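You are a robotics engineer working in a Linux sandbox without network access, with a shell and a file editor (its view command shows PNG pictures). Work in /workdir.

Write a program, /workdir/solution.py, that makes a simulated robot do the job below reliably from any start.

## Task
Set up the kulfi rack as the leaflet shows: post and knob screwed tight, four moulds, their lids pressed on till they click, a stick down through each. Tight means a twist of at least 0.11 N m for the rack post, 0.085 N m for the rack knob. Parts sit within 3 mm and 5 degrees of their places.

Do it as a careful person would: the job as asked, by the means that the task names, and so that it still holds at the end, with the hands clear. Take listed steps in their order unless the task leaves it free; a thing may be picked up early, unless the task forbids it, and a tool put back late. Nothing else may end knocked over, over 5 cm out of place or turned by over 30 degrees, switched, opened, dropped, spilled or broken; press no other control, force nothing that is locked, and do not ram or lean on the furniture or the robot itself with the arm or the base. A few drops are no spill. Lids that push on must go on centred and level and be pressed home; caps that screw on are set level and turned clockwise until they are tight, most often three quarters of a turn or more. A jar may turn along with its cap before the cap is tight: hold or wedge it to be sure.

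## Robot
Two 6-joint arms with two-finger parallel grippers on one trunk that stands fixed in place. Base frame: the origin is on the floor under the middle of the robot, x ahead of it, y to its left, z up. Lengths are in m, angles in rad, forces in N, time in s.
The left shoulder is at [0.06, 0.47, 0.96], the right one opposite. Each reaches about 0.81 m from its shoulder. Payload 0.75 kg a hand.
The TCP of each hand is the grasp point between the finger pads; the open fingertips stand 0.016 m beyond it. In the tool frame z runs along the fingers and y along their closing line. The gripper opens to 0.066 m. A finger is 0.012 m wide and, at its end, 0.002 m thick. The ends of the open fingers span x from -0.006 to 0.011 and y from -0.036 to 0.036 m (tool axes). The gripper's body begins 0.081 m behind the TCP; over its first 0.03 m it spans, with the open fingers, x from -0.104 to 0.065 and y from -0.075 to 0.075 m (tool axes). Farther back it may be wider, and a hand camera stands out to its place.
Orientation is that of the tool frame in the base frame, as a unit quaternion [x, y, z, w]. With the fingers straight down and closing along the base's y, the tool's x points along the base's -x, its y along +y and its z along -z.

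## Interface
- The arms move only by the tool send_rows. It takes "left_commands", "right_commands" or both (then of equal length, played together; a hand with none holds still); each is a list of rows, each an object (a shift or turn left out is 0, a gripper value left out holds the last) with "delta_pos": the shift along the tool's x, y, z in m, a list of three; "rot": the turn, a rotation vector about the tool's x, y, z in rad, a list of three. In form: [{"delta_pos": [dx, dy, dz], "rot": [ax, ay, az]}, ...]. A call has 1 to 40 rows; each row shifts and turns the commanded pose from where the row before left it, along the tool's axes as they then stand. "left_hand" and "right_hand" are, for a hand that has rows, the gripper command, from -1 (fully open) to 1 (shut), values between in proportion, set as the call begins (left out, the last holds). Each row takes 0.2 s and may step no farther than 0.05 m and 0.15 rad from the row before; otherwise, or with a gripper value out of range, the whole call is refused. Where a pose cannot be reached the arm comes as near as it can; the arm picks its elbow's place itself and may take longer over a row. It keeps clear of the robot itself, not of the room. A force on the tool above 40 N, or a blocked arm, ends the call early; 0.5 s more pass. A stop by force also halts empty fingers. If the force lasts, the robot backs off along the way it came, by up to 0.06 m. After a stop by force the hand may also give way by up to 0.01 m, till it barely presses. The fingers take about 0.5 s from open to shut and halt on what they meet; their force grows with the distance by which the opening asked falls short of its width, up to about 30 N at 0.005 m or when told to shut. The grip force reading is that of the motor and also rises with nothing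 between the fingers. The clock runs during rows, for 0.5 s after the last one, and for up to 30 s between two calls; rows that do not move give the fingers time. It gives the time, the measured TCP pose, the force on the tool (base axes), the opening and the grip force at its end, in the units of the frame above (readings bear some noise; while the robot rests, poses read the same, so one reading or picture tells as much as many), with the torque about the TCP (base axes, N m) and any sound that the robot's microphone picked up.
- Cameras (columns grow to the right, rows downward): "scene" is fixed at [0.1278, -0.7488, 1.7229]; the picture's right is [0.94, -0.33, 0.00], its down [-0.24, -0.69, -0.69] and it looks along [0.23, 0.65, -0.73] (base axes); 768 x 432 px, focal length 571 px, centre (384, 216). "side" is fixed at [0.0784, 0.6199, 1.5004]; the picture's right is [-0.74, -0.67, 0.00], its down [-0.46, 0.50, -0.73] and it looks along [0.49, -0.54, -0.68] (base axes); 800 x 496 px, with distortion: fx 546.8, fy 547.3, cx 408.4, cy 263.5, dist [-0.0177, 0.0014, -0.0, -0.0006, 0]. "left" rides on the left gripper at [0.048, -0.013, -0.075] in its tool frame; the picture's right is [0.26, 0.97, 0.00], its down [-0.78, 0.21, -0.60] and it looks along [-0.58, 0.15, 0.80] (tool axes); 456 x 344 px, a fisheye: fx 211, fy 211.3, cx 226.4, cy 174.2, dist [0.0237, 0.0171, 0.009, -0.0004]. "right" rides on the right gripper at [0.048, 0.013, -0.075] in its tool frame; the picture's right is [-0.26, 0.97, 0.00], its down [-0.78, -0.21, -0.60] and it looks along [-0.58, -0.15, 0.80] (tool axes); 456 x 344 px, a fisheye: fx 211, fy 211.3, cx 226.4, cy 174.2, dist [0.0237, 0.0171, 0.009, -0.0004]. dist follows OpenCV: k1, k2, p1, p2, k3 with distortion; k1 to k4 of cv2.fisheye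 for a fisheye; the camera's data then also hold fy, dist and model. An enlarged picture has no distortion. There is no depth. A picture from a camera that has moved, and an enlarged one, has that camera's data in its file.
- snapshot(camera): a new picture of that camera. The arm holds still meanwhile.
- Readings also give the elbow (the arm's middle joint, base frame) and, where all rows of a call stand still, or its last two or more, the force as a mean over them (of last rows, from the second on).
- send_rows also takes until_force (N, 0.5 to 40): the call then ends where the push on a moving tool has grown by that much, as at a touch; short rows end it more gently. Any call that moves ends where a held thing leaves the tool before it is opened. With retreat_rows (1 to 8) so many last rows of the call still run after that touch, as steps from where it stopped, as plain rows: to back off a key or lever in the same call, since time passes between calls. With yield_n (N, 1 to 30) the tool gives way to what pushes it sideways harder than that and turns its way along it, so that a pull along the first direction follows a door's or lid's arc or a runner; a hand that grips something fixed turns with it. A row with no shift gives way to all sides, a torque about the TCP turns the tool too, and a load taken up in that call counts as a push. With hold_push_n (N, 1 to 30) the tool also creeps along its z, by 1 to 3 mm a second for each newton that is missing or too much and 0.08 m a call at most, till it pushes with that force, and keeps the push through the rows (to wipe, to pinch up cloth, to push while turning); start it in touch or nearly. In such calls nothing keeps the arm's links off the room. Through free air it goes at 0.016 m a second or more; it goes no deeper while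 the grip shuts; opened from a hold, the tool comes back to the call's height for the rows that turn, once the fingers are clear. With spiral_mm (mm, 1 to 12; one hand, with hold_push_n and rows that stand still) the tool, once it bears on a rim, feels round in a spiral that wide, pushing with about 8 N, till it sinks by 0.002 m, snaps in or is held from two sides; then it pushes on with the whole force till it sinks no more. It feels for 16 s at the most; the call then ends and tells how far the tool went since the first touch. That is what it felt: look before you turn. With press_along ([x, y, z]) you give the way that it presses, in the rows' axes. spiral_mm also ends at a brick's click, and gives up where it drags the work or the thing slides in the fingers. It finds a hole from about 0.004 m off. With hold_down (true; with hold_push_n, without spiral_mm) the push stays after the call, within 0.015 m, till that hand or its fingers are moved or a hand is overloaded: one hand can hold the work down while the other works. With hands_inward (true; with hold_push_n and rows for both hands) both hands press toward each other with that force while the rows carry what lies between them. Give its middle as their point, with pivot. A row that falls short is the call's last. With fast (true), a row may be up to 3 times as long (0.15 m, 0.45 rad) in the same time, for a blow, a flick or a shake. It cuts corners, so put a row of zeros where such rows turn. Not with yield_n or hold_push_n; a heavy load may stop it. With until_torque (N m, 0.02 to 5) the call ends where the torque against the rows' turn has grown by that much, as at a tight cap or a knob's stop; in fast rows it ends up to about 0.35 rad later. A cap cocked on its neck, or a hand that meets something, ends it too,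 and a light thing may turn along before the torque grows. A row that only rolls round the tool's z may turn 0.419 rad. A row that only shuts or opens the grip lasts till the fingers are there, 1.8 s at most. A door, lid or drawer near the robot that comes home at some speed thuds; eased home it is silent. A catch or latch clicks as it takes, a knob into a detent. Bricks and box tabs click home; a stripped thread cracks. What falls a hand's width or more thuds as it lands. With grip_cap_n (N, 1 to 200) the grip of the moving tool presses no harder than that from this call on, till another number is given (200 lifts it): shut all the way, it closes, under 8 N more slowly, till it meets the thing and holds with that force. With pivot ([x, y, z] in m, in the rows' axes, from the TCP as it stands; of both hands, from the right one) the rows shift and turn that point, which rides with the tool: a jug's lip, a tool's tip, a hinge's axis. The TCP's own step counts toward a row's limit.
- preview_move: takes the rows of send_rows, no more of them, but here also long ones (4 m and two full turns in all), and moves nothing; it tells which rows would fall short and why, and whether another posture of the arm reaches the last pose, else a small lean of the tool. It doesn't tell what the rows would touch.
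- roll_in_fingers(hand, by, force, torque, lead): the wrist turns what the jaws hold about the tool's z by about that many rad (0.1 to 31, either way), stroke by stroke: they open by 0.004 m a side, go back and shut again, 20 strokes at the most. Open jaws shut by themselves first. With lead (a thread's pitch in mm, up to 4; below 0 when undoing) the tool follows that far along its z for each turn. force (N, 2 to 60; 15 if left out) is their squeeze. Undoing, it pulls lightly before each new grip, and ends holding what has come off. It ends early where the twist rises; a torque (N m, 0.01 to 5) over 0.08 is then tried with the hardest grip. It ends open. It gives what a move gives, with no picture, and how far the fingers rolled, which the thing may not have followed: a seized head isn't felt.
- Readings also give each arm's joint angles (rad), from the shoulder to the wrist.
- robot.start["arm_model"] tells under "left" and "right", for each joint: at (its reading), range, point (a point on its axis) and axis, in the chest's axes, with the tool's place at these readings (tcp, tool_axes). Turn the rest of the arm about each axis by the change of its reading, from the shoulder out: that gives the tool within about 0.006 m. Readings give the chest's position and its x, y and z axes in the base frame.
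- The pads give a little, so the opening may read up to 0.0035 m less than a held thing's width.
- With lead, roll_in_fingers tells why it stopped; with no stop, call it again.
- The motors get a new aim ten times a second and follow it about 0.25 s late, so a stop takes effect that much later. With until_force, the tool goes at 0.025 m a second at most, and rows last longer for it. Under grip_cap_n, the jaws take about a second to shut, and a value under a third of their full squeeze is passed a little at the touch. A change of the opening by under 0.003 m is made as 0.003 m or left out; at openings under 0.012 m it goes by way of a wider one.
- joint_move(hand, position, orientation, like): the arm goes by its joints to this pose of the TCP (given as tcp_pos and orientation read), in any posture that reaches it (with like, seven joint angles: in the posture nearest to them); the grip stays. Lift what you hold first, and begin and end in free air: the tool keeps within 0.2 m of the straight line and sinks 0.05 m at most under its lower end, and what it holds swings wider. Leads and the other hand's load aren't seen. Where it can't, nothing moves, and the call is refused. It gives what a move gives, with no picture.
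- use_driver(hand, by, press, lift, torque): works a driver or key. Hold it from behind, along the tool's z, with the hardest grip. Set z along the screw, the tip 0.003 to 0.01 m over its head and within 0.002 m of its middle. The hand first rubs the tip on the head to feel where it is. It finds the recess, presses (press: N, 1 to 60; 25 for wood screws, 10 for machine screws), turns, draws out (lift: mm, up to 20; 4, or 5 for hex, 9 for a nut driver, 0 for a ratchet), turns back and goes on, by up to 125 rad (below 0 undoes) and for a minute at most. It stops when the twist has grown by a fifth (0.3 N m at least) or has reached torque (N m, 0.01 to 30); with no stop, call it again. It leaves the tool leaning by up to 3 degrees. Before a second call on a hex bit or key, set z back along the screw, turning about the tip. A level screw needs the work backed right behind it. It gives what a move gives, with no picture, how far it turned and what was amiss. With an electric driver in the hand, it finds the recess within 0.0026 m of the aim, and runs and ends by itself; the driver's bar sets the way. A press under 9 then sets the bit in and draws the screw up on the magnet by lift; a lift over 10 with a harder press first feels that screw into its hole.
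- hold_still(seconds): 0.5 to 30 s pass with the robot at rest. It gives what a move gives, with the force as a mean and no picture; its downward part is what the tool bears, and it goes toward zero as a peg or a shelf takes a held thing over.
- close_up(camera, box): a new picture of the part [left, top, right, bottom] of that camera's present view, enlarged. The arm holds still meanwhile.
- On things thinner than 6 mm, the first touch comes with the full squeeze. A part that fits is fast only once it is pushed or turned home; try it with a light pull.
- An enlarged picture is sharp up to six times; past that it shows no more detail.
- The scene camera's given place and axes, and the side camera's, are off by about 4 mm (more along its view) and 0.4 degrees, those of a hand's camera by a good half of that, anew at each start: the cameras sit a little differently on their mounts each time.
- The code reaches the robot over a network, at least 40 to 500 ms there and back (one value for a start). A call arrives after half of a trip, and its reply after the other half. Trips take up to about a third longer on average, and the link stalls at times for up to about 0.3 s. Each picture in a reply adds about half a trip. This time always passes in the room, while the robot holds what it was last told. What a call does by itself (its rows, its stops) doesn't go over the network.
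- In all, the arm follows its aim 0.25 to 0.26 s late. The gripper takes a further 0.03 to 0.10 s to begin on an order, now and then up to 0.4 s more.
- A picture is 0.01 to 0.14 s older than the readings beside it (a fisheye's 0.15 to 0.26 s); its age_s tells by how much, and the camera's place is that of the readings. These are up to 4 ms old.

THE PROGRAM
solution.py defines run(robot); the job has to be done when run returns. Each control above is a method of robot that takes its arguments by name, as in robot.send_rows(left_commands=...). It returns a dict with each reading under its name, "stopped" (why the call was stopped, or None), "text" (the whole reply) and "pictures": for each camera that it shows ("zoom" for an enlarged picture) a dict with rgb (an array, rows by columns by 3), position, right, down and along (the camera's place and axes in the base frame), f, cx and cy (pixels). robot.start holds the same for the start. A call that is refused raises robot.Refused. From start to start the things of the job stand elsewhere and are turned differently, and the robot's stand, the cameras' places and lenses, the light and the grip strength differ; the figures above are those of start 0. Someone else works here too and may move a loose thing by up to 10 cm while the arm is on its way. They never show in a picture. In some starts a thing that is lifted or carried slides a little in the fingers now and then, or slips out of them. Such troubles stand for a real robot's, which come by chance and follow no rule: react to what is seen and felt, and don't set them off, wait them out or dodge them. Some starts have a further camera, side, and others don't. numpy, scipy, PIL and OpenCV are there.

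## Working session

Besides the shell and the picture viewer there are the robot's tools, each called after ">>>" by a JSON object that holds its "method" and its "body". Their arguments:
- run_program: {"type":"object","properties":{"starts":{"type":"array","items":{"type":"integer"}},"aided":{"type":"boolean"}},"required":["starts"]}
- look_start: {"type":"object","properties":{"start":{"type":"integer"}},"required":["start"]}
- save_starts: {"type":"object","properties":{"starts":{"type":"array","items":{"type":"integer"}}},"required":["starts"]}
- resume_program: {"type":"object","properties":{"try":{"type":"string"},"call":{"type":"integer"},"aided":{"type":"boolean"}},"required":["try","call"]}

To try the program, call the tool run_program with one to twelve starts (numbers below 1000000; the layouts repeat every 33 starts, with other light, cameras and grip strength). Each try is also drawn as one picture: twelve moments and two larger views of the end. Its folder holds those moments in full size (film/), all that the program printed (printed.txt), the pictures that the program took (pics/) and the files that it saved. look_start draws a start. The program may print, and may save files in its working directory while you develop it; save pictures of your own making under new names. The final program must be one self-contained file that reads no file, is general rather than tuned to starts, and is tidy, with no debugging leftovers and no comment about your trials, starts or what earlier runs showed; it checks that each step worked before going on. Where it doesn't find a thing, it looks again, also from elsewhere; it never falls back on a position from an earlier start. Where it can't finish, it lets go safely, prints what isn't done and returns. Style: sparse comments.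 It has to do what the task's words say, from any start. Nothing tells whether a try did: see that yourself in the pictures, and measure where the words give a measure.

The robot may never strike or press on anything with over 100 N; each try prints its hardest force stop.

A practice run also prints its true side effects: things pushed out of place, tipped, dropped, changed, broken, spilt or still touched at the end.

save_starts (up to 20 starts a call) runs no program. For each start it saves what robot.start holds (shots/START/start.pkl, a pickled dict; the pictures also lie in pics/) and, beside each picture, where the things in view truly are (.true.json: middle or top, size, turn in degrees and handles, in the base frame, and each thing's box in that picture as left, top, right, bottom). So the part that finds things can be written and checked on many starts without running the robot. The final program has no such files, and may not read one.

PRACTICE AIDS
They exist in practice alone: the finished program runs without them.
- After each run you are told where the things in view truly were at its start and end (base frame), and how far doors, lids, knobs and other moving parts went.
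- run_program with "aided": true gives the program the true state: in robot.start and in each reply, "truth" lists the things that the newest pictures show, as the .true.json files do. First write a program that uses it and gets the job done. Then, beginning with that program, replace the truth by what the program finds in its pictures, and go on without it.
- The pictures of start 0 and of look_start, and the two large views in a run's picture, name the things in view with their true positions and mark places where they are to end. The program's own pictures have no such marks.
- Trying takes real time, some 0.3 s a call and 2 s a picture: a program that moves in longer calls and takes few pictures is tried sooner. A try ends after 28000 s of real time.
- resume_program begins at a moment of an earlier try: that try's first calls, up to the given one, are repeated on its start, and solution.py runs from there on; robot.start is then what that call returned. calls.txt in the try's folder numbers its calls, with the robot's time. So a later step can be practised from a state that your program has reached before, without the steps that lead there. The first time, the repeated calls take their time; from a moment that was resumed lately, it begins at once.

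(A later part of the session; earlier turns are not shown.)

>>> {"method": "run_program", "body": {"starts": [0]}}

```text
start 0: the program ran to its end; ended at 5 s after 13 calls; force stops 0; side effects: none; picture: runs/004_start0/film.png
truly, at the start (base frame, m): kulfi mould middle [0.486, 0.13, 0.775], turned -90.0 degrees; bamboo stick middle [0.579, -0.2, 0.809], turned -90.0 degrees; kulfi mould middle [0.486, 0.205, 0.775], turned -90.0 degrees; bamboo stick middle [0.579, -0.235, 0.809], turned -90.0 degrees; kulfi mould middle [0.486, 0.28, 0.775], turned -90.0 degrees; bamboo stick middle [0.579, -0.27, 0.809], turned -90.0 degrees; kulfi mould middle [0.486, 0.355, 0.775], turned -90.0 degrees; bamboo stick middle [0.579, -0.305, 0.809], turned -90.0 degrees; rack post middle [0.354, 0.18, 0.796], turned -90.0 degrees; rack knob middle [0.32, 0.293, 0.757], turned 126.0 degrees; mould lid middle [0.36, -0.067, 0.753], turned -95.0 degrees; mould lid middle [0.525, -0.241, 0.753], turned 152.0 degrees; mould lid middle [0.57, -0.376, 0.753], turned -75.0 degrees; mould lid middle [0.656, -0.266, 0.751], turned -172.0 degrees; kulfi rack middle [0.519, -0.02, 0.794], turned -90.0 degrees; green parts board middle [0.469, -0.02, 0.756], turned -90.0 degrees
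truly, at the end (base frame, m): kulfi mould middle [0.486, 0.13, 0.775], turned -90.0 degrees; bamboo stick middle [0.579, -0.2, 0.809], turned -90.0 degrees; kulfi mould middle [0.486, 0.205, 0.775], turned -90.0 degrees; bamboo stick middle [0.579, -0.235, 0.809], turned -90.0 degrees; kulfi mould middle [0.486, 0.28, 0.775], turned -90.0 degrees; bamboo stick middle [0.579, -0.27, 0.809], turned -90.0 degrees; kulfi mould middle [0.486, 0.355, 0.775], turned -90.0 degrees; bamboo stick middle [0.579, -0.305, 0.809], turned -90.0 degrees; rack post middle [0.354, 0.18, 0.796], turned -90.0 degrees; rack knob middle [0.32, 0.293, 0.757], turned 126.0 degrees; mould lid middle [0.36, -0.067, 0.753], turned -95.0 degrees; mould lid middle [0.525, -0.241, 0.753], turned 152.0 degrees; mould lid middle [0.57, -0.376, 0.753], turned -75.0 degrees; mould lid middle [0.656, -0.266, 0.751], turned -172.0 degrees; kulfi rack middle [0.519, -0.02, 0.794], turned -90.0 degrees; green parts board middle [0.469, -0.02, 0.756], turned -90.0 degrees
ray([0.0784, 0.6199, 1.5004]), 'right': array([-0.7404, -0.6721,  0.    ]), 'down': array([-0.4582,  0.5048, -0.7316]), 'along': array([ 0.4917, -0.5417, -0.6817]), 'f': 2482.5, 'cx': 551.6, 'cy': 424.2, 'age_s': 0.11}
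5 side [400, 200, 540, 330] (499, 800, 3) {'position': array([0.0784, 0.6199, 1.5004]), 'right': array([-0.7404, -0.6721,  0.    ]), 'down': array([-0.4582,  0.5048, -0.7316]), 'along': array([ 0.4917, -0.5417, -0.6817]), 'f': 2097.4, 'cx': 163.2, 'cy': 243.7, 'age_s': 0.079}
6 side [285, 290, 460, 440] (499, 800, 3) {'position': array([0.0784, 0.6199, 1.5004]), 'right': array([-0.7404, -0.6721,  0.    ]), 'down': array([-0.4582,  0.5048, -0.7316]), 'along': array([ 0.4917, -0.5417, -0.6817]), 'f': 1815.8, 'cx': 519.3, 'cy': -87.9, 'age_s': 0.104}
7 side [420, 330, 520, 470] (499, 800, 3) {'position': array([0.0784, 0.6199, 1.5004]), 'right': array([-0.7404, -0.6721,  0.    ]), 'down': array([-0.4582,  0.5048, -0.7316]), 'along': array([ 0.4917, -0.5417, -0.6817]), 'f': 1942.2, 'cx': 180.4, 'cy': -236.3, 'age_s': 0.113}
8 side [460, 140, 570, 240] (499, 800, 3) {'position': array([0.0784, 0.6199, 1.5004]), 'right': array([-0.7404, -0.6721,  0.    ]), 'down': array([-0.4582,  0.5048, -0.7316]), 'along': array([ 0.4917, -0.5417, -0.6817]), 'f': 2722.9, 'cx': -132.3, 'cy': 615.9, 'age_s': 0.091}
9 scene [385, 180, 505, 295] (432, 768, 3) {'position': array([ 0.1278, -0.7488,  1.7229]), 'right': array([ 0.9432, -0.3322,  0.    ]), 'down': array([-0.2413, -0.6851, -0.6873]), 'along': array([ 0.2283,  0.6482, -0.7264]), 'f': 2146.3, 'cx': 154.9, 'cy': 135.2, 'age_s': 0.054}
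10 scene [460, 255, 580, 405] (432, 768, 3) {'position': array([ 0.1278, -0.7488,  1.7229]), 'right': array([ 0.9432, -0.3322,  0.    ]), 'down': array([-0.2413, -0.6851, -0.6873]), 'along': array([ 0.2283,  0.6482, -0.7264]), 'f': 1645.5, 'cx': -7.7, 'cy': -112.3, 'age_s': 0.109}
11 scene [295, 120, 430, 220] (432, 768, 3) {'position': array([ 0.1278, -0.7488,  1.7229]), 'right': array([ 0.9432, -0.3322,  0.    ]), 'down': array([-0.2413, -0.6851, -0.6873]), 'along': array([ 0.2283,  0.6482, -0.7264]), 'f': 2468.2, 'cx': 476.9, 'cy': 414.7, 'age_s': 0.078}
12 scene [450, 45, 625, 265] (432, 768, 3) {'position': array([ 0.1278, -0.7488,  1.7229]), 'right': array([ 0.9432, -0.3322,  0.    ]), 'down': array([-0.2413, -0.6851, -0.6873]), 'along': array([ 0.2283,  0.6482, -0.7264]), 'f': 1121.9, 'cx': 82.6, 'cy': 335.8, 'age_s': 0.056}
1.96 times; it has an f, cx and cy of its own
```

```bash
cd /workdir; ls runs/004_start0/pics runs/004_start0/film
```

```text
runs/004_start0/film:
00_0s.png
01_0s.png
02_0s.png
03_0s.png
04_0s.png
05_0s.png
06_5s.png
07_5s.png
08_5s.png
09_5s.png
10_5s.png
11_5s.png

runs/004_start0/pics:
000_left.json
000_left.png
000_right.json
000_right.png
000_scene.json
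000_scene.png
000_side.json
000_side.png
001_zoom.json
001_zoom.png
002_zoom.json
002_zoom.png
003_zoom.json
003_zoom.png
004_zoom.json
004_zoom.png
005_zoom.json
005_zoom.png
006_zoom.json
006_zoom.png
007_zoom.json
007_zoom.png
008_zoom.json
008_zoom.png
009_zoom.json
009_zoom.png
010_zoom.json
010_zoom.png
011_zoom.json
011_zoom.png
012_zoom.json
012_zoom.png
013_zoom.json
013_zoom.png
```

View /workdir/runs/004_start0/pics/001_zoom.png

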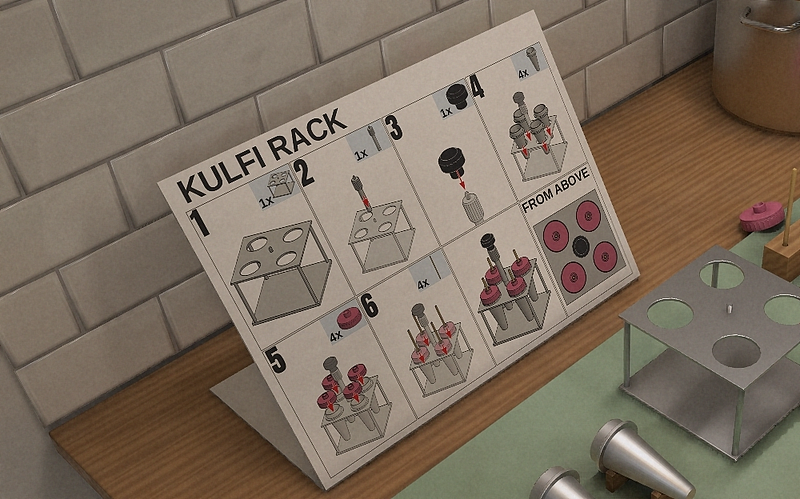

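View /workdir/runs/004_start0/pics/002_zoom.png

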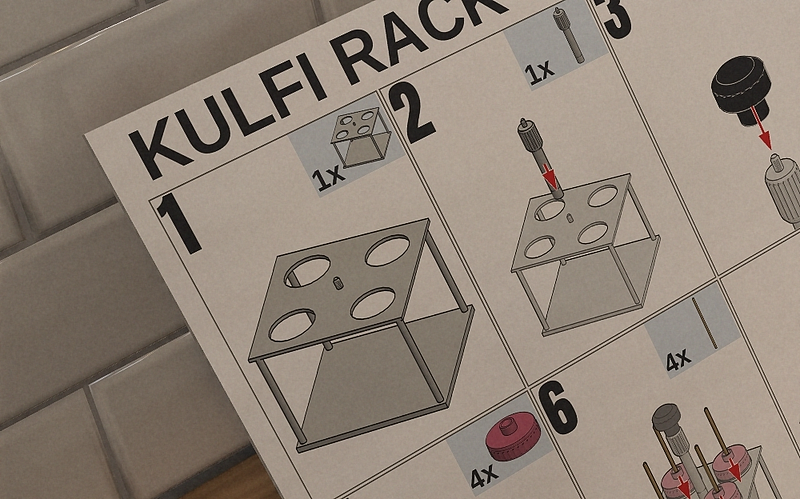

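View /workdir/runs/004_start0/pics/003_zoom.png

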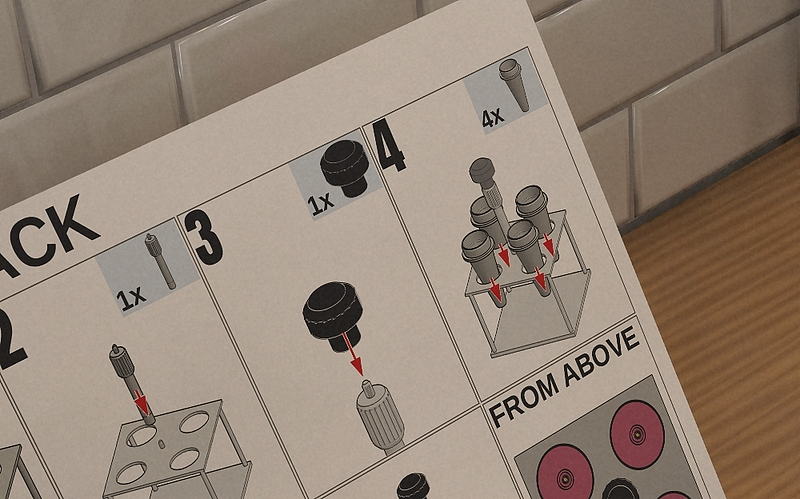

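View /workdir/runs/004_start0/pics/004_zoom.png

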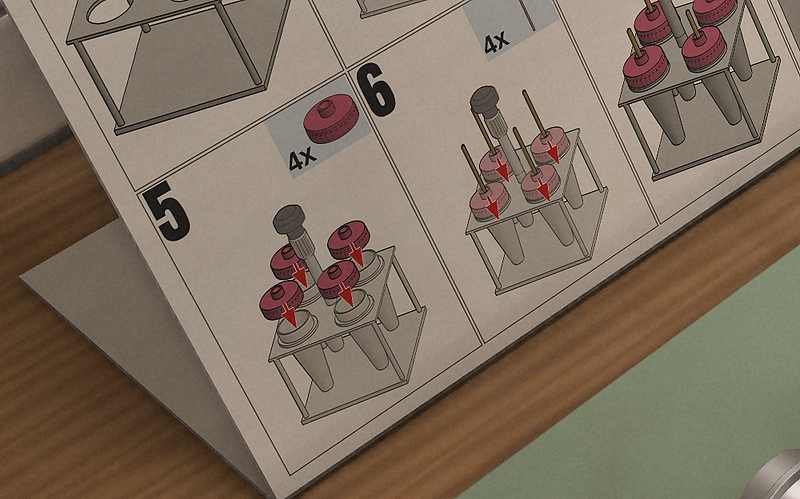

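View /workdir/runs/004_start0/pics/005_zoom.png

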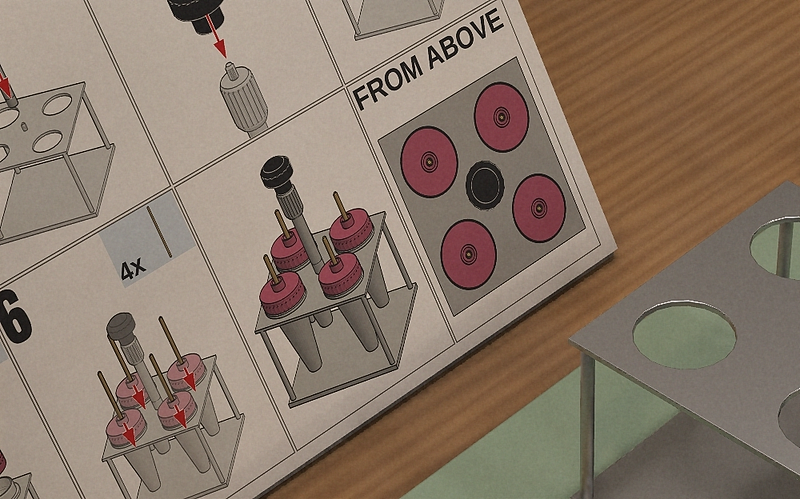

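View /workdir/runs/004_start0/pics/006_zoom.png

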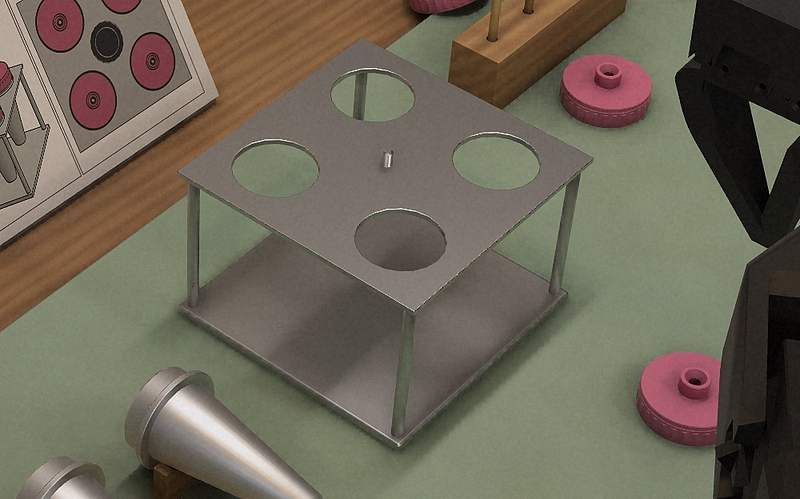

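View /workdir/runs/004_start0/pics/007_zoom.png

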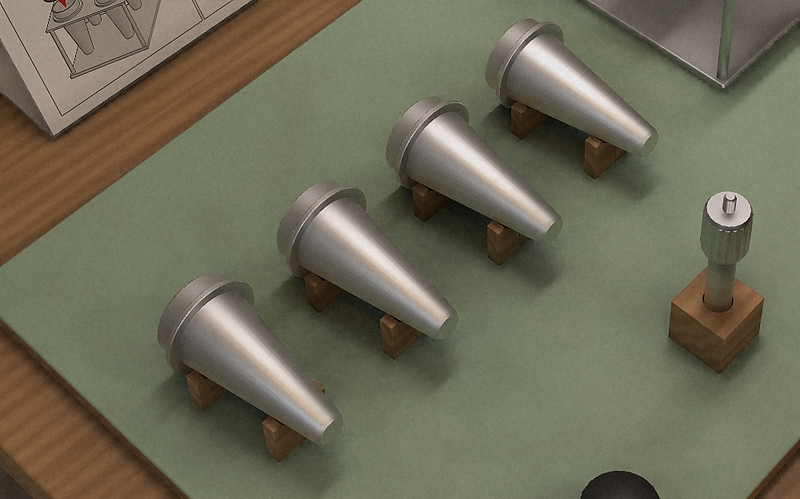

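View /workdir/runs/004_start0/pics/008_zoom.png

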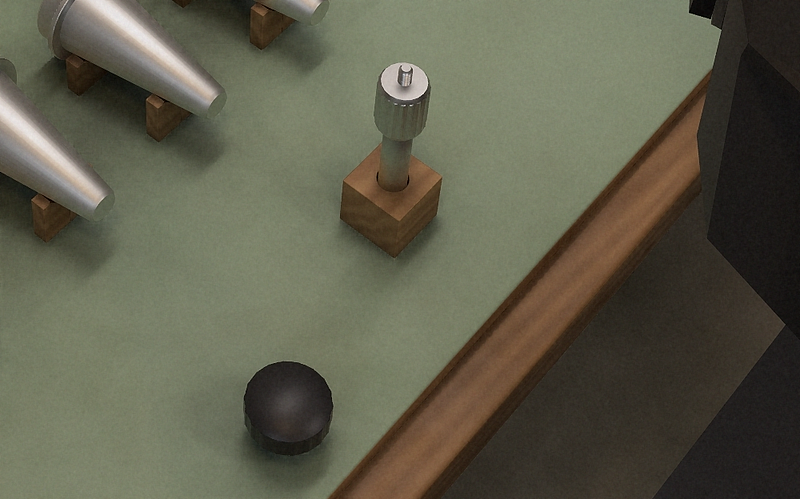

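View /workdir/runs/004_start0/pics/010_zoom.png

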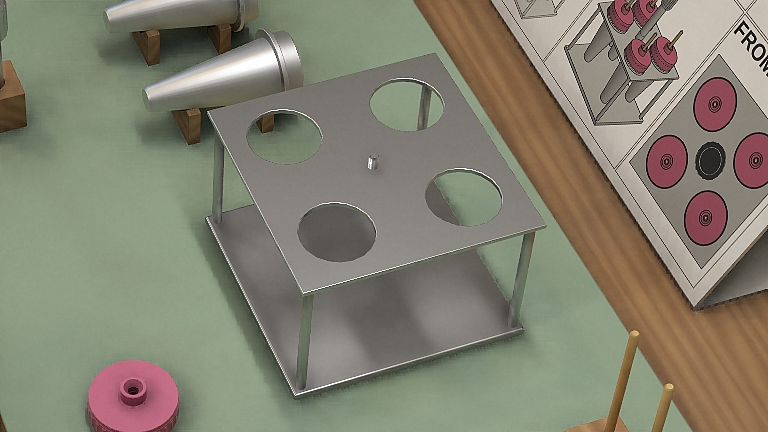

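View /workdir/runs/004_start0/pics/011_zoom.png

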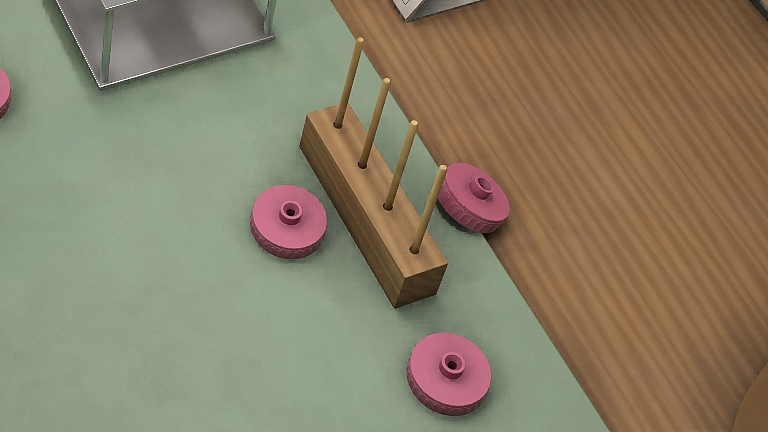

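```bash
cd /workdir; cat > dev/mont.py <<'E'
import sys, cv2, numpy as np
def mont(files,cols,w,out,labels=None):
    ims=[]
    for i,f in enumerate(files):
        im=cv2.imread(f) if isinstance(f,str) else f
        h=int(round(im.shape[0]*w/im.shape[1])); im=cv2.resize(im,(w,h),interpolation=cv2.INTER_AREA if w<im.shape[1] else cv2.INTER_CUBIC)
        if labels: cv2.putText(im,str(labels[i]),(4,16),0,0.5,(0,255,255),1,cv2.LINE_AA)
        ims.append(im)
    H=max(i.shape[0] for i in ims)
    ims=[cv2.copyMakeBorder(i,0,H-i.shape[0],0,0,0) for i in ims]
    while len(ims)%cols: ims.append(np.zeros_like(ims[0]))
    cv2.imwrite(out,np.vstack([np.hstack(ims[i:i+cols]) for i in range(0,len(ims),cols)]))
if __name__=='__main__':
    fs=sys.argv[4:]
    mont(fs,int(sys.argv[2]),int(sys.argv[3]),sys.argv[1],[f.split('/')[-1][:-4] if f.startswith('runs') else f.split('/')[1] for f in fs])
E
python3 dev/mont.py out/m1.png 4 480 $(for s in 1 2 3 4 5 6 8 9 11 14 15 18 24 27 29 30; do echo shots/$s/pics/000_scene.png; done); python3 - <<'E'
import pickle
for s in range(33):
    st=pickle.load(open(f'/workdir/shots/{s}/start.pkl','rb'))
    p=st['pictures']
    print(s,p['scene']['position'].round(2),p['scene']['f'],p['side']['position'].round(2) if 'side' in p else None,p['side']['f'] if 'side' in p else None,p['side']['rgb'].shape if 'side' in p else None,p['left']['f'],p['right']['f'],p['left']['rgb'].shape)
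E
```

```text
0 [ 0.13 -0.75  1.72] 571.3 [0.08 0.62 1.5 ] 546.8 (496, 800, 3) 211.0 211.0 (344, 456, 3)
1 [0.29 0.49 1.58] 441.6 [ 0.81 -0.51  1.66] 557.5 (496, 800, 3) 211.0 211.0 (344, 456, 3)
2 [-0.05 -0.89  2.  ] 520.2 [0.24 0.46 1.73] 451.5 (496, 800, 3) 211.0 211.0 (344, 456, 3)
3 [0.42 0.82 1.4 ] 506.0 [-0.18 -1.04  1.56] 681.4 (496, 800, 3) 211.0 211.0 (344, 456, 3)
4 [-0.03  1.36  1.78] 593.5 [0.71 0.58 1.52] 523.1 (496, 800, 3) 211.0 211.0 (344, 456, 3)
5 [-0.2  -0.77  1.74] 593.5 [0.7  0.55 1.51] 570.1 (496, 800, 3) 211.0 211.0 (344, 456, 3)
6 [-0.17 -0.67  1.9 ] 593.5 [0.74 0.49 1.63] 522.4 (496, 800, 3) 211.0 211.0 (344, 456, 3)
7 [ 0.14 -0.78  1.74] 593.5 [-0.07 -1.18  2.33] 681.4 (496, 800, 3) 211.0 211.0 (344, 456, 3)
8 [ 0.22 -0.76  1.43] 545.2 [ 0.66 -0.43  1.68] 527.2 (496, 800, 3) 211.0 211.0 (344, 456, 3)
9 [0.18 0.87 1.69] 593.5 [ 0.04 -0.86  1.49] 654.8 (496, 800, 3) 211.0 211.0 (344, 456, 3)
10 [-0.    0.56  1.94] 593.5 [ 0.56 -0.53  1.66] 506.2 (496, 800, 3) 211.0 211.0 (344, 456, 3)
11 [-0.37 -0.77  2.28] 593.5 [ 0.73 -0.39  1.65] 511.7 (496, 800, 3) 211.0 211.0 (344, 456, 3)
12 [0.1  0.65 1.49] 471.1 [ 0.3  -0.93  1.45] 581.0 (496, 800, 3) 211.0 211.0 (344, 456, 3)
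13 [0.35 0.65 1.51] 484.1 [ 0.73 -0.75  1.5 ] 570.4 (496, 800, 3) 211.0 211.0 (344, 456, 3)
14 [0.6  0.53 1.65] 426.3 [-0.59  1.05  1.89] 681.4 (496, 800, 3) 211.0 211.0 (344, 456, 3)
15 [ 0.22 -0.78  1.44] 538.6 [-0.35  1.1   1.86] 681.4 (496, 800, 3) 211.0 211.0 (344, 456, 3)
16 [-0.01 -0.77  1.76] 479.1 [ 0.73 -0.73  1.76] 588.3 (496, 800, 3) 211.0 211.0 (344, 456, 3)
17 [ 0.05 -0.74  1.37] 566.0 [-0.68  0.95  1.87] 681.4 (496, 800, 3) 211.0 211.0 (344, 456, 3)
18 [ 0.07 -0.7   1.82] 394.5 [0.83 0.57 2.1 ] 559.4 (496, 800, 3) 211.0 211.0 (344, 456, 3)
19 [0.22 0.63 1.49] 490.9 [ 0.8  -0.7   1.49] 536.8 (496, 800, 3) 211.0 211.0 (344, 456, 3)
20 [0.42 0.6  1.58] 441.9 [-0.02 -0.29  2.09] 681.4 (496, 800, 3) 211.0 211.0 (344, 456, 3)
21 [ 0.16 -0.8   1.42] 585.2 [0.37 0.58 1.59] 517.8 (496, 800, 3) 211.0 211.0 (344, 456, 3)
22 [-0.02 -0.65  1.74] 549.5 [0.05 0.59 2.03] 681.4 (496, 800, 3) 211.0 211.0 (344, 456, 3)
23 [0.35 0.61 1.45] 450.7 [ 0.09 -0.76  1.66] 449.4 (496, 800, 3) 211.0 211.0 (344, 456, 3)
24 [ 0.76 -0.71  1.53] 427.0 [0.21 0.84 1.75] 681.4 (496, 800, 3) 211.0 211.0 (344, 456, 3)
25 [ 0.05 -0.74  1.73] 398.3 [0.79 0.39 1.73] 534.6 (496, 800, 3) 211.0 211.0 (344, 456, 3)
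26 [0.2  0.65 1.53] 483.5 [-0.    1.23  1.95] 681.4 (496, 800, 3) 211.0 211.0 (344, 456, 3)
27 [ 0.25 -0.91  1.39] 517.7 [-0.9   1.42  1.99] 681.4 (496, 800, 3) 211.0 211.0 (344, 456, 3)
28 [ 0.15 -0.73  1.43] 472.1 [0.75 0.53 1.53] 531.4 (496, 800, 3) 211.0 211.0 (344, 456, 3)
29 [-0.41 -0.95  2.04] 593.5 [0.78 0.8  1.77] 681.4 (496, 800, 3) 211.0 211.0 (344, 456, 3)
30 [0.71 0.83 1.79] 593.5 [ 0.06 -0.8   1.84] 681.4 (496, 800, 3) 211.0 211.0 (344, 456, 3)
31 [ 0.12 -0.84  1.45] 500.9 [-0.22  0.35  1.45] 681.4 (496, 800, 3) 211.0 211.0 (344, 456, 3)
32 [0.18 1.   1.65] 593.5 [ 0.43 -0.84  1.46] 539.6 (496, 800, 3) 211.0 211.0 (344, 456, 3)
```

View /workdir/out/m1.png

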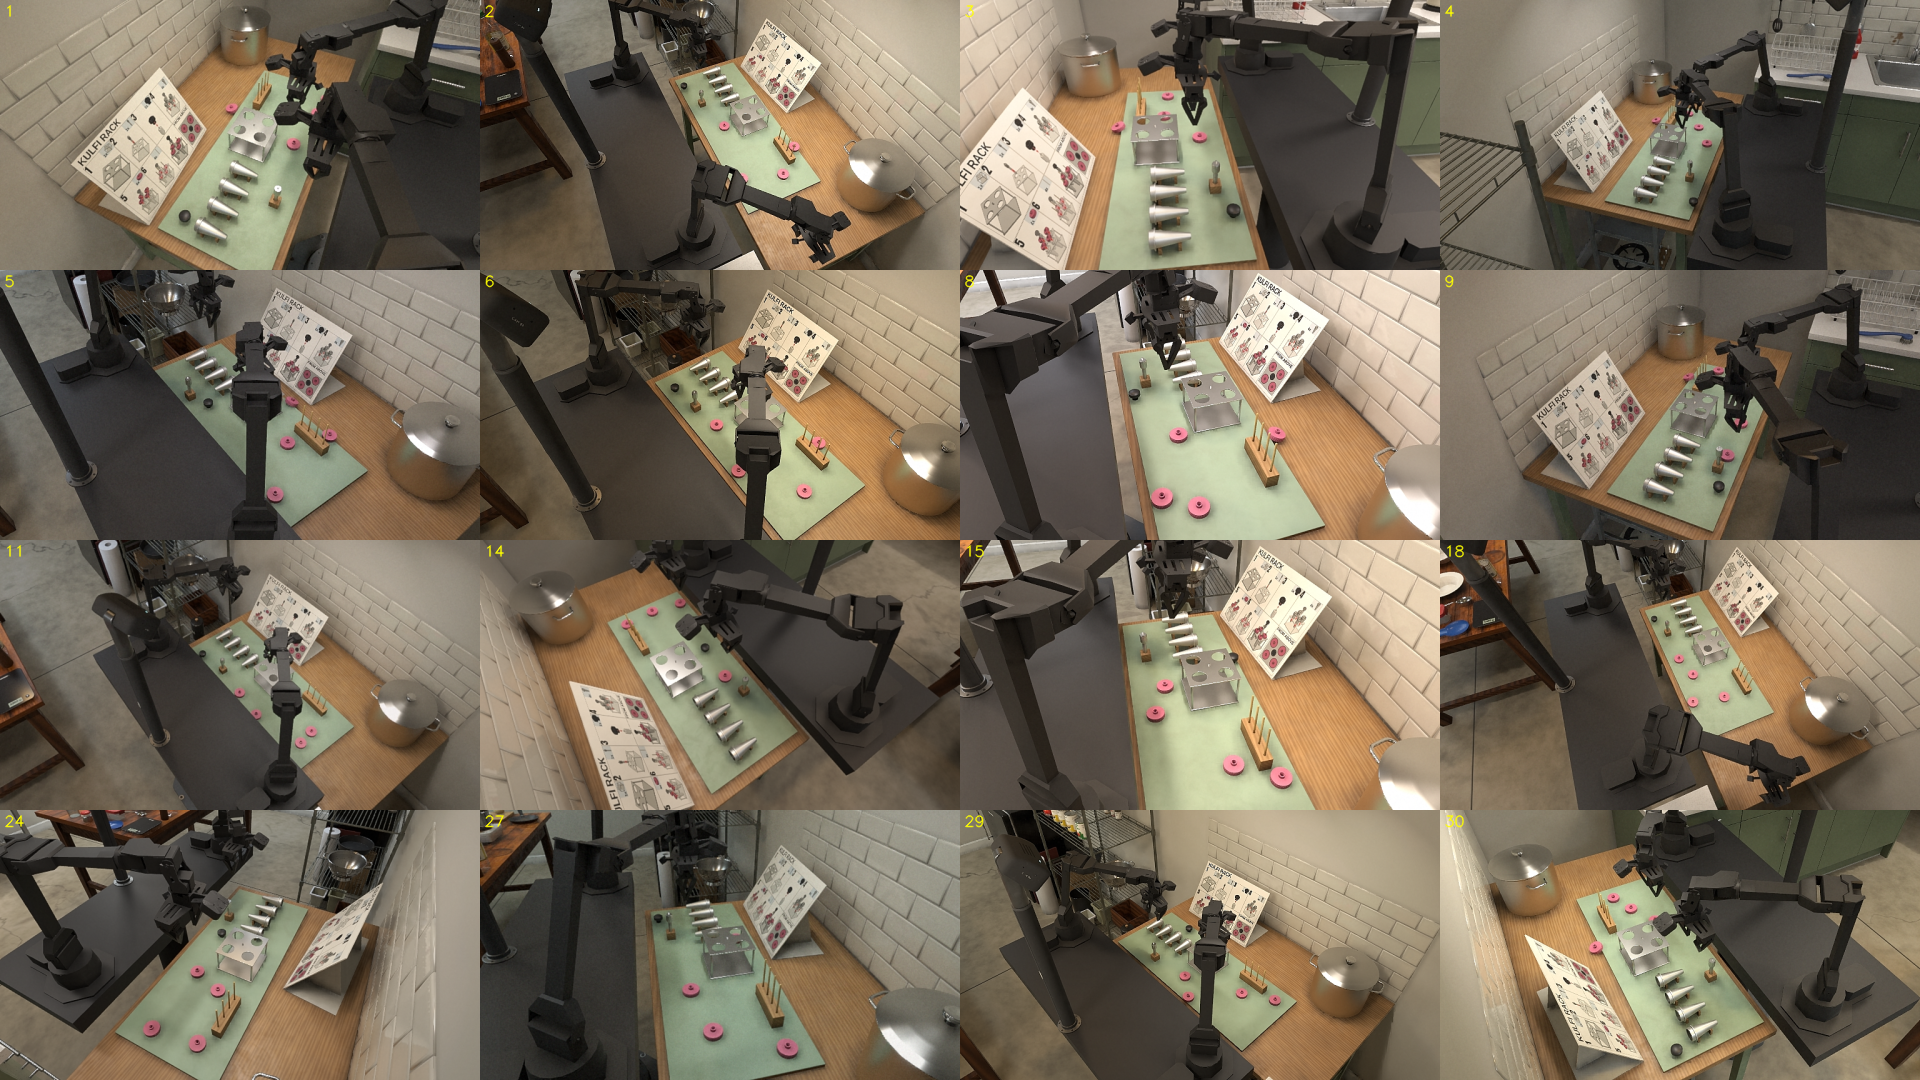

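```bash
cd /workdir
cat > solution.py <<'E'
import numpy as np, pickle
from scipy.spatial.transform import Rotation as Rot
def run(robot):
    log=[]
    st=robot.start
    cmd={h:(np.array(st[h+'_tcp_pos']),Rot.from_quat(st[h+'_orientation'])) for h in ('left','right')}
    def go(h,p,R,still=0,**kw):
        p0,R0=cmd[h]; p=np.array(p,float)
        rv=(R0.inv()*R).as_rotvec()
        n=max(1,int(np.ceil(max(np.linalg.norm(p-p0)/0.03,np.linalg.norm(rv)/0.12))))
        rows=[];Rc=R0
        for i in range(n):
            rows.append({'delta_pos':Rc.inv().apply((p-p0)/n).tolist(),'rot':(rv/n).tolist()}); Rc=Rc*Rot.from_rotvec(rv/n)
        rows+=[{}]*still
        r=robot.send_rows(**{h+'_commands':rows},**kw)
        cmd[h]=(p,R)
        e=(Rot.from_quat(r[h+'_orientation'])*R.inv()).as_rotvec()
        print(h,n,'t',r['time_s'],'err',((np.array(r[h+'_tcp_pos'])-p)*1000).round(1),np.degrees(e).round(1),r[h+'_force'],r['stopped'],list(r['pictures']))
        log.append(r)
        return r
    D=Rot.from_quat([0,1,0,0])
    r=go('left',[0.35,0.1,1.05],D)
    print(r['text']); print([k for k in r if k not in('text',)])
    r=go('left',[0.35,0.1,1.05],D)
    r=go('left',[0.35,0.1,1.05],D)
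    for i in range(6): r=go('left',[0.35+0.001*(i+1),0.1,1.05],D)
    r=go('left',[0.48,-0.02,0.95],D)
    s=robot.snapshot(camera='left'); print(s['text'],list(s))
    s=robot.close_up(camera='left',box=[100,50,350,240])
    s=robot.close_up(camera='scene',box=[330,40,500,260])
    s=robot.close_up(camera='side',box=[400,50,620,320])
    print(robot.preview_move(left_commands=[{'delta_pos':[0,0,0],'rot':[0,1.5,0]}])['text'])
    r=robot.hold_still(seconds=1); print(list(r['pictures']))
E
```

```text
(no output)
```

>>> {"method": "run_program", "body": {"starts": [0]}}

```text
start 0: the program ran to its end; ended at 14 s after 16 calls; force stops 0; side effects: none; picture: runs/005_start0/film.png
truly, at the start (base frame, m): kulfi mould middle [0.486, 0.13, 0.775], turned -90.0 degrees; bamboo stick middle [0.579, -0.2, 0.809], turned -90.0 degrees; kulfi mould middle [0.486, 0.205, 0.775], turned -90.0 degrees; bamboo stick middle [0.579, -0.235, 0.809], turned -90.0 degrees; kulfi mould middle [0.486, 0.28, 0.775], turned -90.0 degrees; bamboo stick middle [0.579, -0.27, 0.809], turned -90.0 degrees; kulfi mould middle [0.486, 0.355, 0.775], turned -90.0 degrees; bamboo stick middle [0.579, -0.305, 0.809], turned -90.0 degrees; rack post middle [0.354, 0.18, 0.796], turned -90.0 degrees; rack knob middle [0.32, 0.293, 0.757], turned 126.0 degrees; mould lid middle [0.36, -0.067, 0.753], turned -95.0 degrees; mould lid middle [0.525, -0.241, 0.753], turned 152.0 degrees; mould lid middle [0.57, -0.376, 0.753], turned -75.0 degrees; mould lid middle [0.656, -0.266, 0.751], turned -172.0 degrees; kulfi rack middle [0.519, -0.02, 0.794], turned -90.0 degrees; green parts board middle [0.469, -0.02, 0.756], turned -90.0 degrees
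truly, at the end (base frame, m): kulfi mould middle [0.486, 0.13, 0.775], turned -90.0 degrees; bamboo stick middle [0.579, -0.2, 0.809], turned -90.0 degrees; kulfi mould middle [0.486, 0.205, 0.775], turned -90.0 degrees; bamboo stick middle [0.579, -0.235, 0.809], turned -90.0 degrees; kulfi mould middle [0.486, 0.28, 0.775], turned -90.0 degrees; bamboo stick middle [0.579, -0.27, 0.809], turned -90.0 degrees; kulfi mould middle [0.486, 0.355, 0.775], turned -90.0 degrees; bamboo stick middle [0.579, -0.305, 0.809], turned -90.0 degrees; rack post middle [0.354, 0.18, 0.796], turned -90.0 degrees; rack knob middle [0.32, 0.293, 0.757], turned 126.0 degrees; mould lid middle [0.36, -0.067, 0.753], turned -95.0 degrees; mould lid middle [0.525, -0.241, 0.753], turned 152.0 degrees; mould lid middle [0.57, -0.376, 0.753], turned -75.0 degrees; mould lid middle [0.656, -0.266, 0.751], turned -172.0 degrees; kulfi rack middle [0.519, -0.02, 0.794], turned -90.0 degrees; green parts board middle [0.469, -0.02, 0.756], turned -90.0 degrees
left 3 t 1.3 err [-1.9  1.6  3.1] [-0.2 -0.2  0.1] [-9.3, 11.7, -7.6] None []
time_s: 1.3
left_tcp_pos: [0.3481, 0.1016, 1.0531]
left_orientation: [-0.001, 1.0, -0.002, 0.002]
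left_force: [-9.3, 11.7, -7.6]
left_wrist_torque: [-0.3, -0.09, 0.02]
left_opening: 0.066
left_grasp_force: 0.2
left_joint angles: [0.908, 0.389, 0.0, 1.054, 0.0, 1.693, 0.909]
left_elbow: [0.1639, 0.3369, 1.2151]
right_tcp_pos: [0.3384, -0.7038, 1.0339]
right_orientation: [0.0, 1.0, 0.011, -0.014]
right_force: [-1.0, 0.0, 0.3]
right_wrist_torque: [0.12, 0.05, 0.01]
right_opening: 0.066
right_grasp_force: 0.1
right_joint angles: [-0.698, 0.04, 0.0, 1.611, -0.002, 1.527, -0.7]
right_elbow: [0.1149, -0.516, 1.257]
left joints allow a turn about the tool's z of: [3.84, -2.094]
chest position: [0.0, 0.0001, 0.96]
chest axes: [[1.0, 0.0, 0.0], [0.0, 1.0, 0.0], [0.0, 0.0, 1.0]]
['stopped', 'time_s', 'left_tcp_pos', 'left_orientation', 'left_force', 'left_wrist_torque', 'left_opening', 'left_grasp_force', 'left_joint angles', 'left_elbow', 'right_tcp_pos', 'right_orientation', 'right_force', 'right_wrist_torque', 'right_opening', 'right_grasp_force', 'right_joint angles', 'right_elbow', "left joints allow a turn about the tool's z of", 'chest position', 'chest axes', 'pictures']
left 1 t 2.3 err [-1.   1.4  3.1] [-0.2 -0.2  0.2] [-9.9, 10.3, -6.7] None []
left 1 t 3.2 err [-0.9  1.4  3.2] [-0.2 -0.2  0.2] [-8.0, 10.6, -6.7] None []
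left 1 t 4.2 err [-1.3  0.7  2.8] [-0.2 -0.2  0.2] [-9.6, 12.6, -7.2] None []
left 1 t 5.2 err [-1.4  0.8  2.9] [-0.2 -0.2  0.2] [-10.3, 11.7, -6.6] None []
left 1 t 6.1 err [-1.3  0.7  3. ] [-0.2 -0.2  0.2] [-10.4, 11.8, -7.9] None []
left 1 t 7.1 err [-2.1  0.7  3.2] [-0.2 -0.2  0.2] [-9.6, 11.1, -6.5] None []
left 1 t 8.1 err [-1.3  0.5  3.1] [-0.2 -0.2  0.2] [-10.3, 12.5, -7.8] None []
left 1 t 9.0 err [-1.8  0.   3. ] [-0.2 -0.2  0.2] [-9.5, 11.5, -7.9] None []
left 7 t 10.7 err [-66.2  63.3  55.8] [-0.2 -0.2  0.2] [-4.9, 7.0, -0.7] None []
taken ['stopped', 'text', 'taken', 'pictures']
left hand would fall short: row 1 (row 1: the arm is stretched; short by 0.0 m and 1.484 rad; no clear posture reaches the last pose from here)
[]
```

```bash
cd /workdir; ls runs/005_start0/pics | grep png | tr '\n' ' '; cd runs/005_start0/pics; python3 ../../../dev/mont.py ../../../out/m1.png 2 760 ./$(ls *_left.png | tail -1) $(ls ./*zoom.png)
```

```text
000_left.png 000_right.png 000_scene.png 000_side.png 013_left.png 014_zoom.png 015_zoom.png 016_zoom.png 
```

View /workdir/out/m1.png

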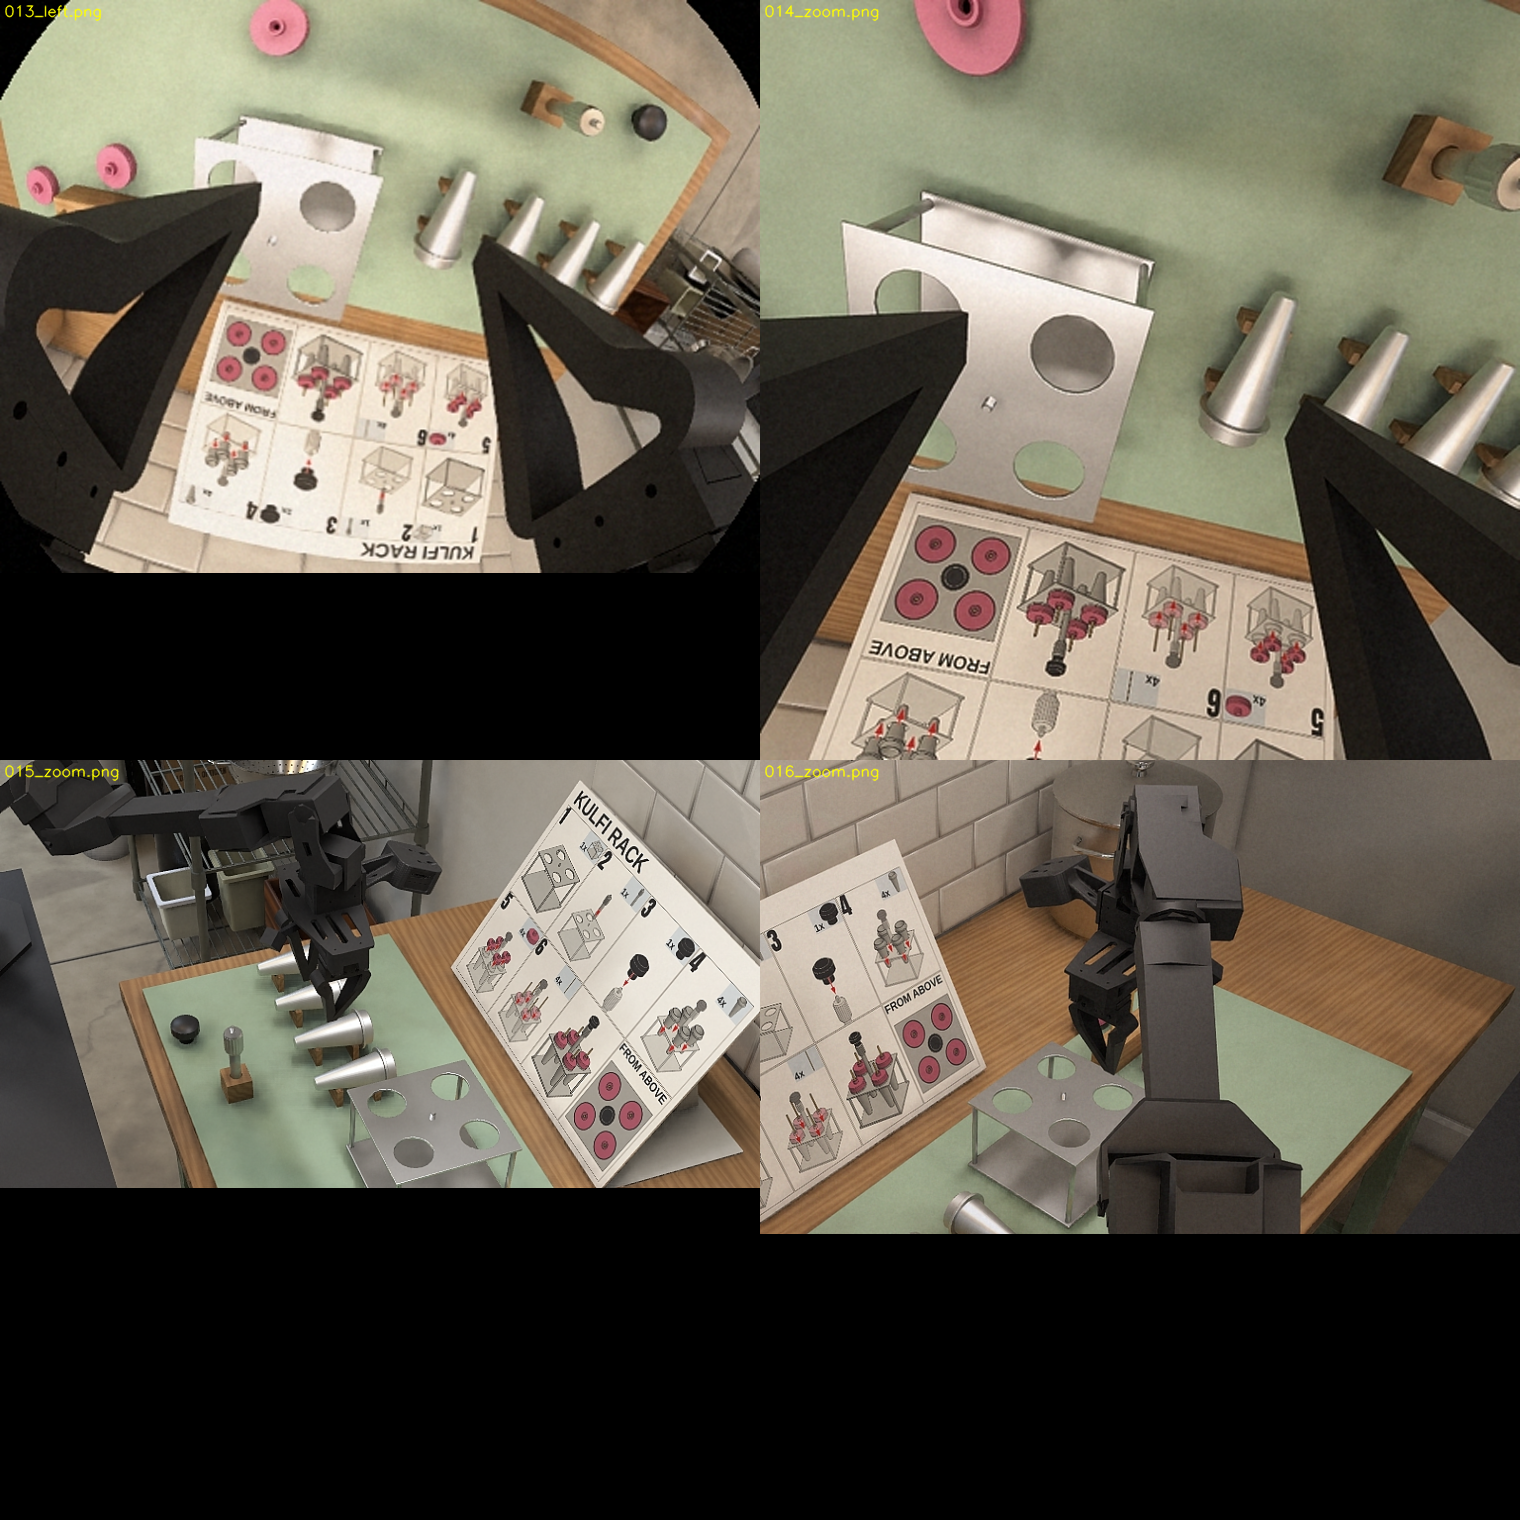

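```bash
cd /workdir; cat runs/005_start0/pics/013_left.json; echo; cat runs/005_start0/pics/014_zoom.json; echo; python3 -c "
import cv2; print(cv2.imread('runs/005_start0/pics/014_zoom.png').shape)"; cat > dev/geo.py <<'E'
import numpy as np, cv2, json
from scipy.spatial.transform import Rotation as Rot
from scipy.optimize import least_squares
from scipy.ndimage import map_coordinates
class Cam:
    def __init__(s,d):
        s.p=np.array(d['position'],float); R=np.array([d['right'],d['down'],d['along']],float).T
        s.R=Rot.from_matrix(R).as_matrix(); s.f=np.array([d['f'],d.get('fy',d['f'])]); s.c=np.array([d['cx'],d['cy']])
        s.k=np.array(d.get('dist',[0,0,0,0,0]),float); s.model=d.get('model'); s.rgb=d.get('rgb')
    def moved(s,x):
        import copy; c=copy.copy(s); c.p=s.p+x[:3]; c.R=Rot.from_rotvec(x[3:6]).as_matrix()@s.R; return c
    def px(s,P):
        q=(np.asarray(P)-s.p)@s.R
        if s.model=='fisheye':
            r=np.hypot(q[...,0],q[...,1])+1e-12; t=np.arctan2(r,q[...,2]); t2=t*t
            n=q[...,:2]*(t*(1+t2*(s.k[0]+t2*(s.k[1]+t2*(s.k[2]+t2*s.k[3]))))/r)[...,None]
        else:
            n=q[...,:2]/q[...,2:]; r2=(n**2).sum(-1,keepdims=True); n=n*(1+r2*(s.k[0]+r2*s.k[1]))
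        return n*s.f+s.c-0.5
    def ray(s,uv):
        n=(np.asarray(uv,float)+0.5-s.c)/s.f; d=np.hypot(n[...,0],n[...,1])+1e-12
        if s.model=='fisheye':
            t=d.copy()
            for _ in range(12): t2=t*t; t=d/(1+t2*(s.k[0]+t2*(s.k[1]+t2*(s.k[2]+t2*s.k[3]))))
            q=np.concatenate([n*(np.sin(t)/d)[...,None],np.cos(t)[...,None]],-1)
        else:
            q=np.concatenate([n,np.ones_like(d)[...,None]],-1)
        q=q@s.R.T; return q/np.linalg.norm(q,axis=-1,keepdims=True)
    def onz(s,uv,z):
        r=s.ray(uv); return s.p+r*((z-s.p[2])/r[...,2:])
def load(f):
    d=json.load(open(f[:-4]+'.json')); d['rgb']=cv2.imread(f)[...,::-1].copy(); return Cam(d)
E
cat > dev/t1.py <<'E'
import sys; sys.path.insert(0,'dev')
from geo import *
A=load('runs/004_start0/pics/006_zoom.png'); B=load('runs/004_start0/pics/010_zoom.png')
C=np.array([.519,-.02,0])
def res(x):
    zt,h,zb,hb,o,r=x[12:18]
    a=A.moved(x[:6]); b=B.moved(x[6:12])
    P=lambda i,j,h,z:C+[i*h,j*h,z]
    ra=a.px([P(1,1,h,zt),P(1,-1,h,zt),P(-1,-1,h,zt),P(-1,1,h,zt),P(0,0,0,zt),P(0,0,0,.847),P(1,1,o,zt),P(1,-1,o,zt),P(-1,-1,o,zt),P(-1,1,o,zt),P(1,1,hb,zb),P(-1,1,hb,zb),P(-1,-1,hb,zb),P(-1,1,hb,.742)])-[(178,172),(365,38),(594,158),(415,309),(388,165),(389,153),(276,169),(372,95),(496,161),(401,240),(178,304),(400,443),(568,292),(400,451)]
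    rb=b.px([P(1,1,h,zt),P(1,-1,h,zt),P(-1,-1,h,zt),P(-1,1,h,zt),P(0,0,0,zt),P(0,0,0,.847),P(1,1,o,zt),P(1,-1,o,zt),P(-1,-1,o,zt),P(-1,1,o,zt),P(1,-1,hb,zb),P(-1,-1,hb,zb),P(-1,1,hb,zb),P(-1,-1,hb,.742)])-[(435,52),(547,227),(303,293),(208,110),(373,166),(374,157),(407,105),(464,197),(337,232),(284,137),(523,328),(296,394),(206,218),(296,401)]
    return np.r_[ra.ravel(),rb.ravel(),x[:3]/.004,x[3:6]/.007,x[6:9]/.004,x[9:12]/.007,(hb-.072)/.0001]
s=least_squares(res,np.r_[np.zeros(12),.838,.072,.748,.072,.036,0]); print(s.x.round(4),s.fun.round(1))
E
python3 dev/t1.py
```

```text
{"position": [0.3661, 0.0314, 1.0803], "right": [-0.2607, 0.9654, -0.0049], "down": [0.7724, 0.2116, 0.5989], "along": [0.5792, 0.1523, -0.8009], "f": 211.0, "cx": 226.4, "cy": 174.2, "fy": 211.3, "dist": [0.0237, 0.0171, 0.009, -0.0004], "model": "fisheye", "age_s": 0.234}
{"position": [0.3661, 0.0314, 1.0804], "right": [-0.2607, 0.9654, -0.005], "down": [0.7723, 0.2117, 0.5989], "along": [0.5793, 0.1523, -0.8009], "f": 303.5, "cx": 231.0, "cy": 286.4, "age_s": 0.236}
(456, 456, 3)
[-0.0051  0.0101  0.0066 -0.0022 -0.0046  0.0021 -0.003  -0.004   0.0038
  0.0036 -0.0027 -0.0047  0.8387  0.0723  0.7477  0.0719  0.0383  0.    ] [ 0.4 -0.9 -2.4  0.1 -0.  -0.  -0.   1.9 -1.1 -0.5 -0.9 -1.5  0.4 -1.
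  1.6  0.2  1.   0.   0.3 -0.6  1.   0.4 -0.2  1.3  0.9 -0.7 -1.1  1.1
  0.6  0.6 -0.6 -1.9  0.3  0.4 -0.1  1.  -0.1  0.7  0.1 -0.4  0.  -0.3
 -0.1  0.3 -0.1  0.2  0.3 -0.2  1.6  0.2 -0.6  1.3 -0.2 -2.3 -1.1  0.3
 -1.3  2.5  1.7 -0.3 -0.7  0.3 -0.7 -1.   1.   0.5 -0.4 -0.7 -1.5]
```

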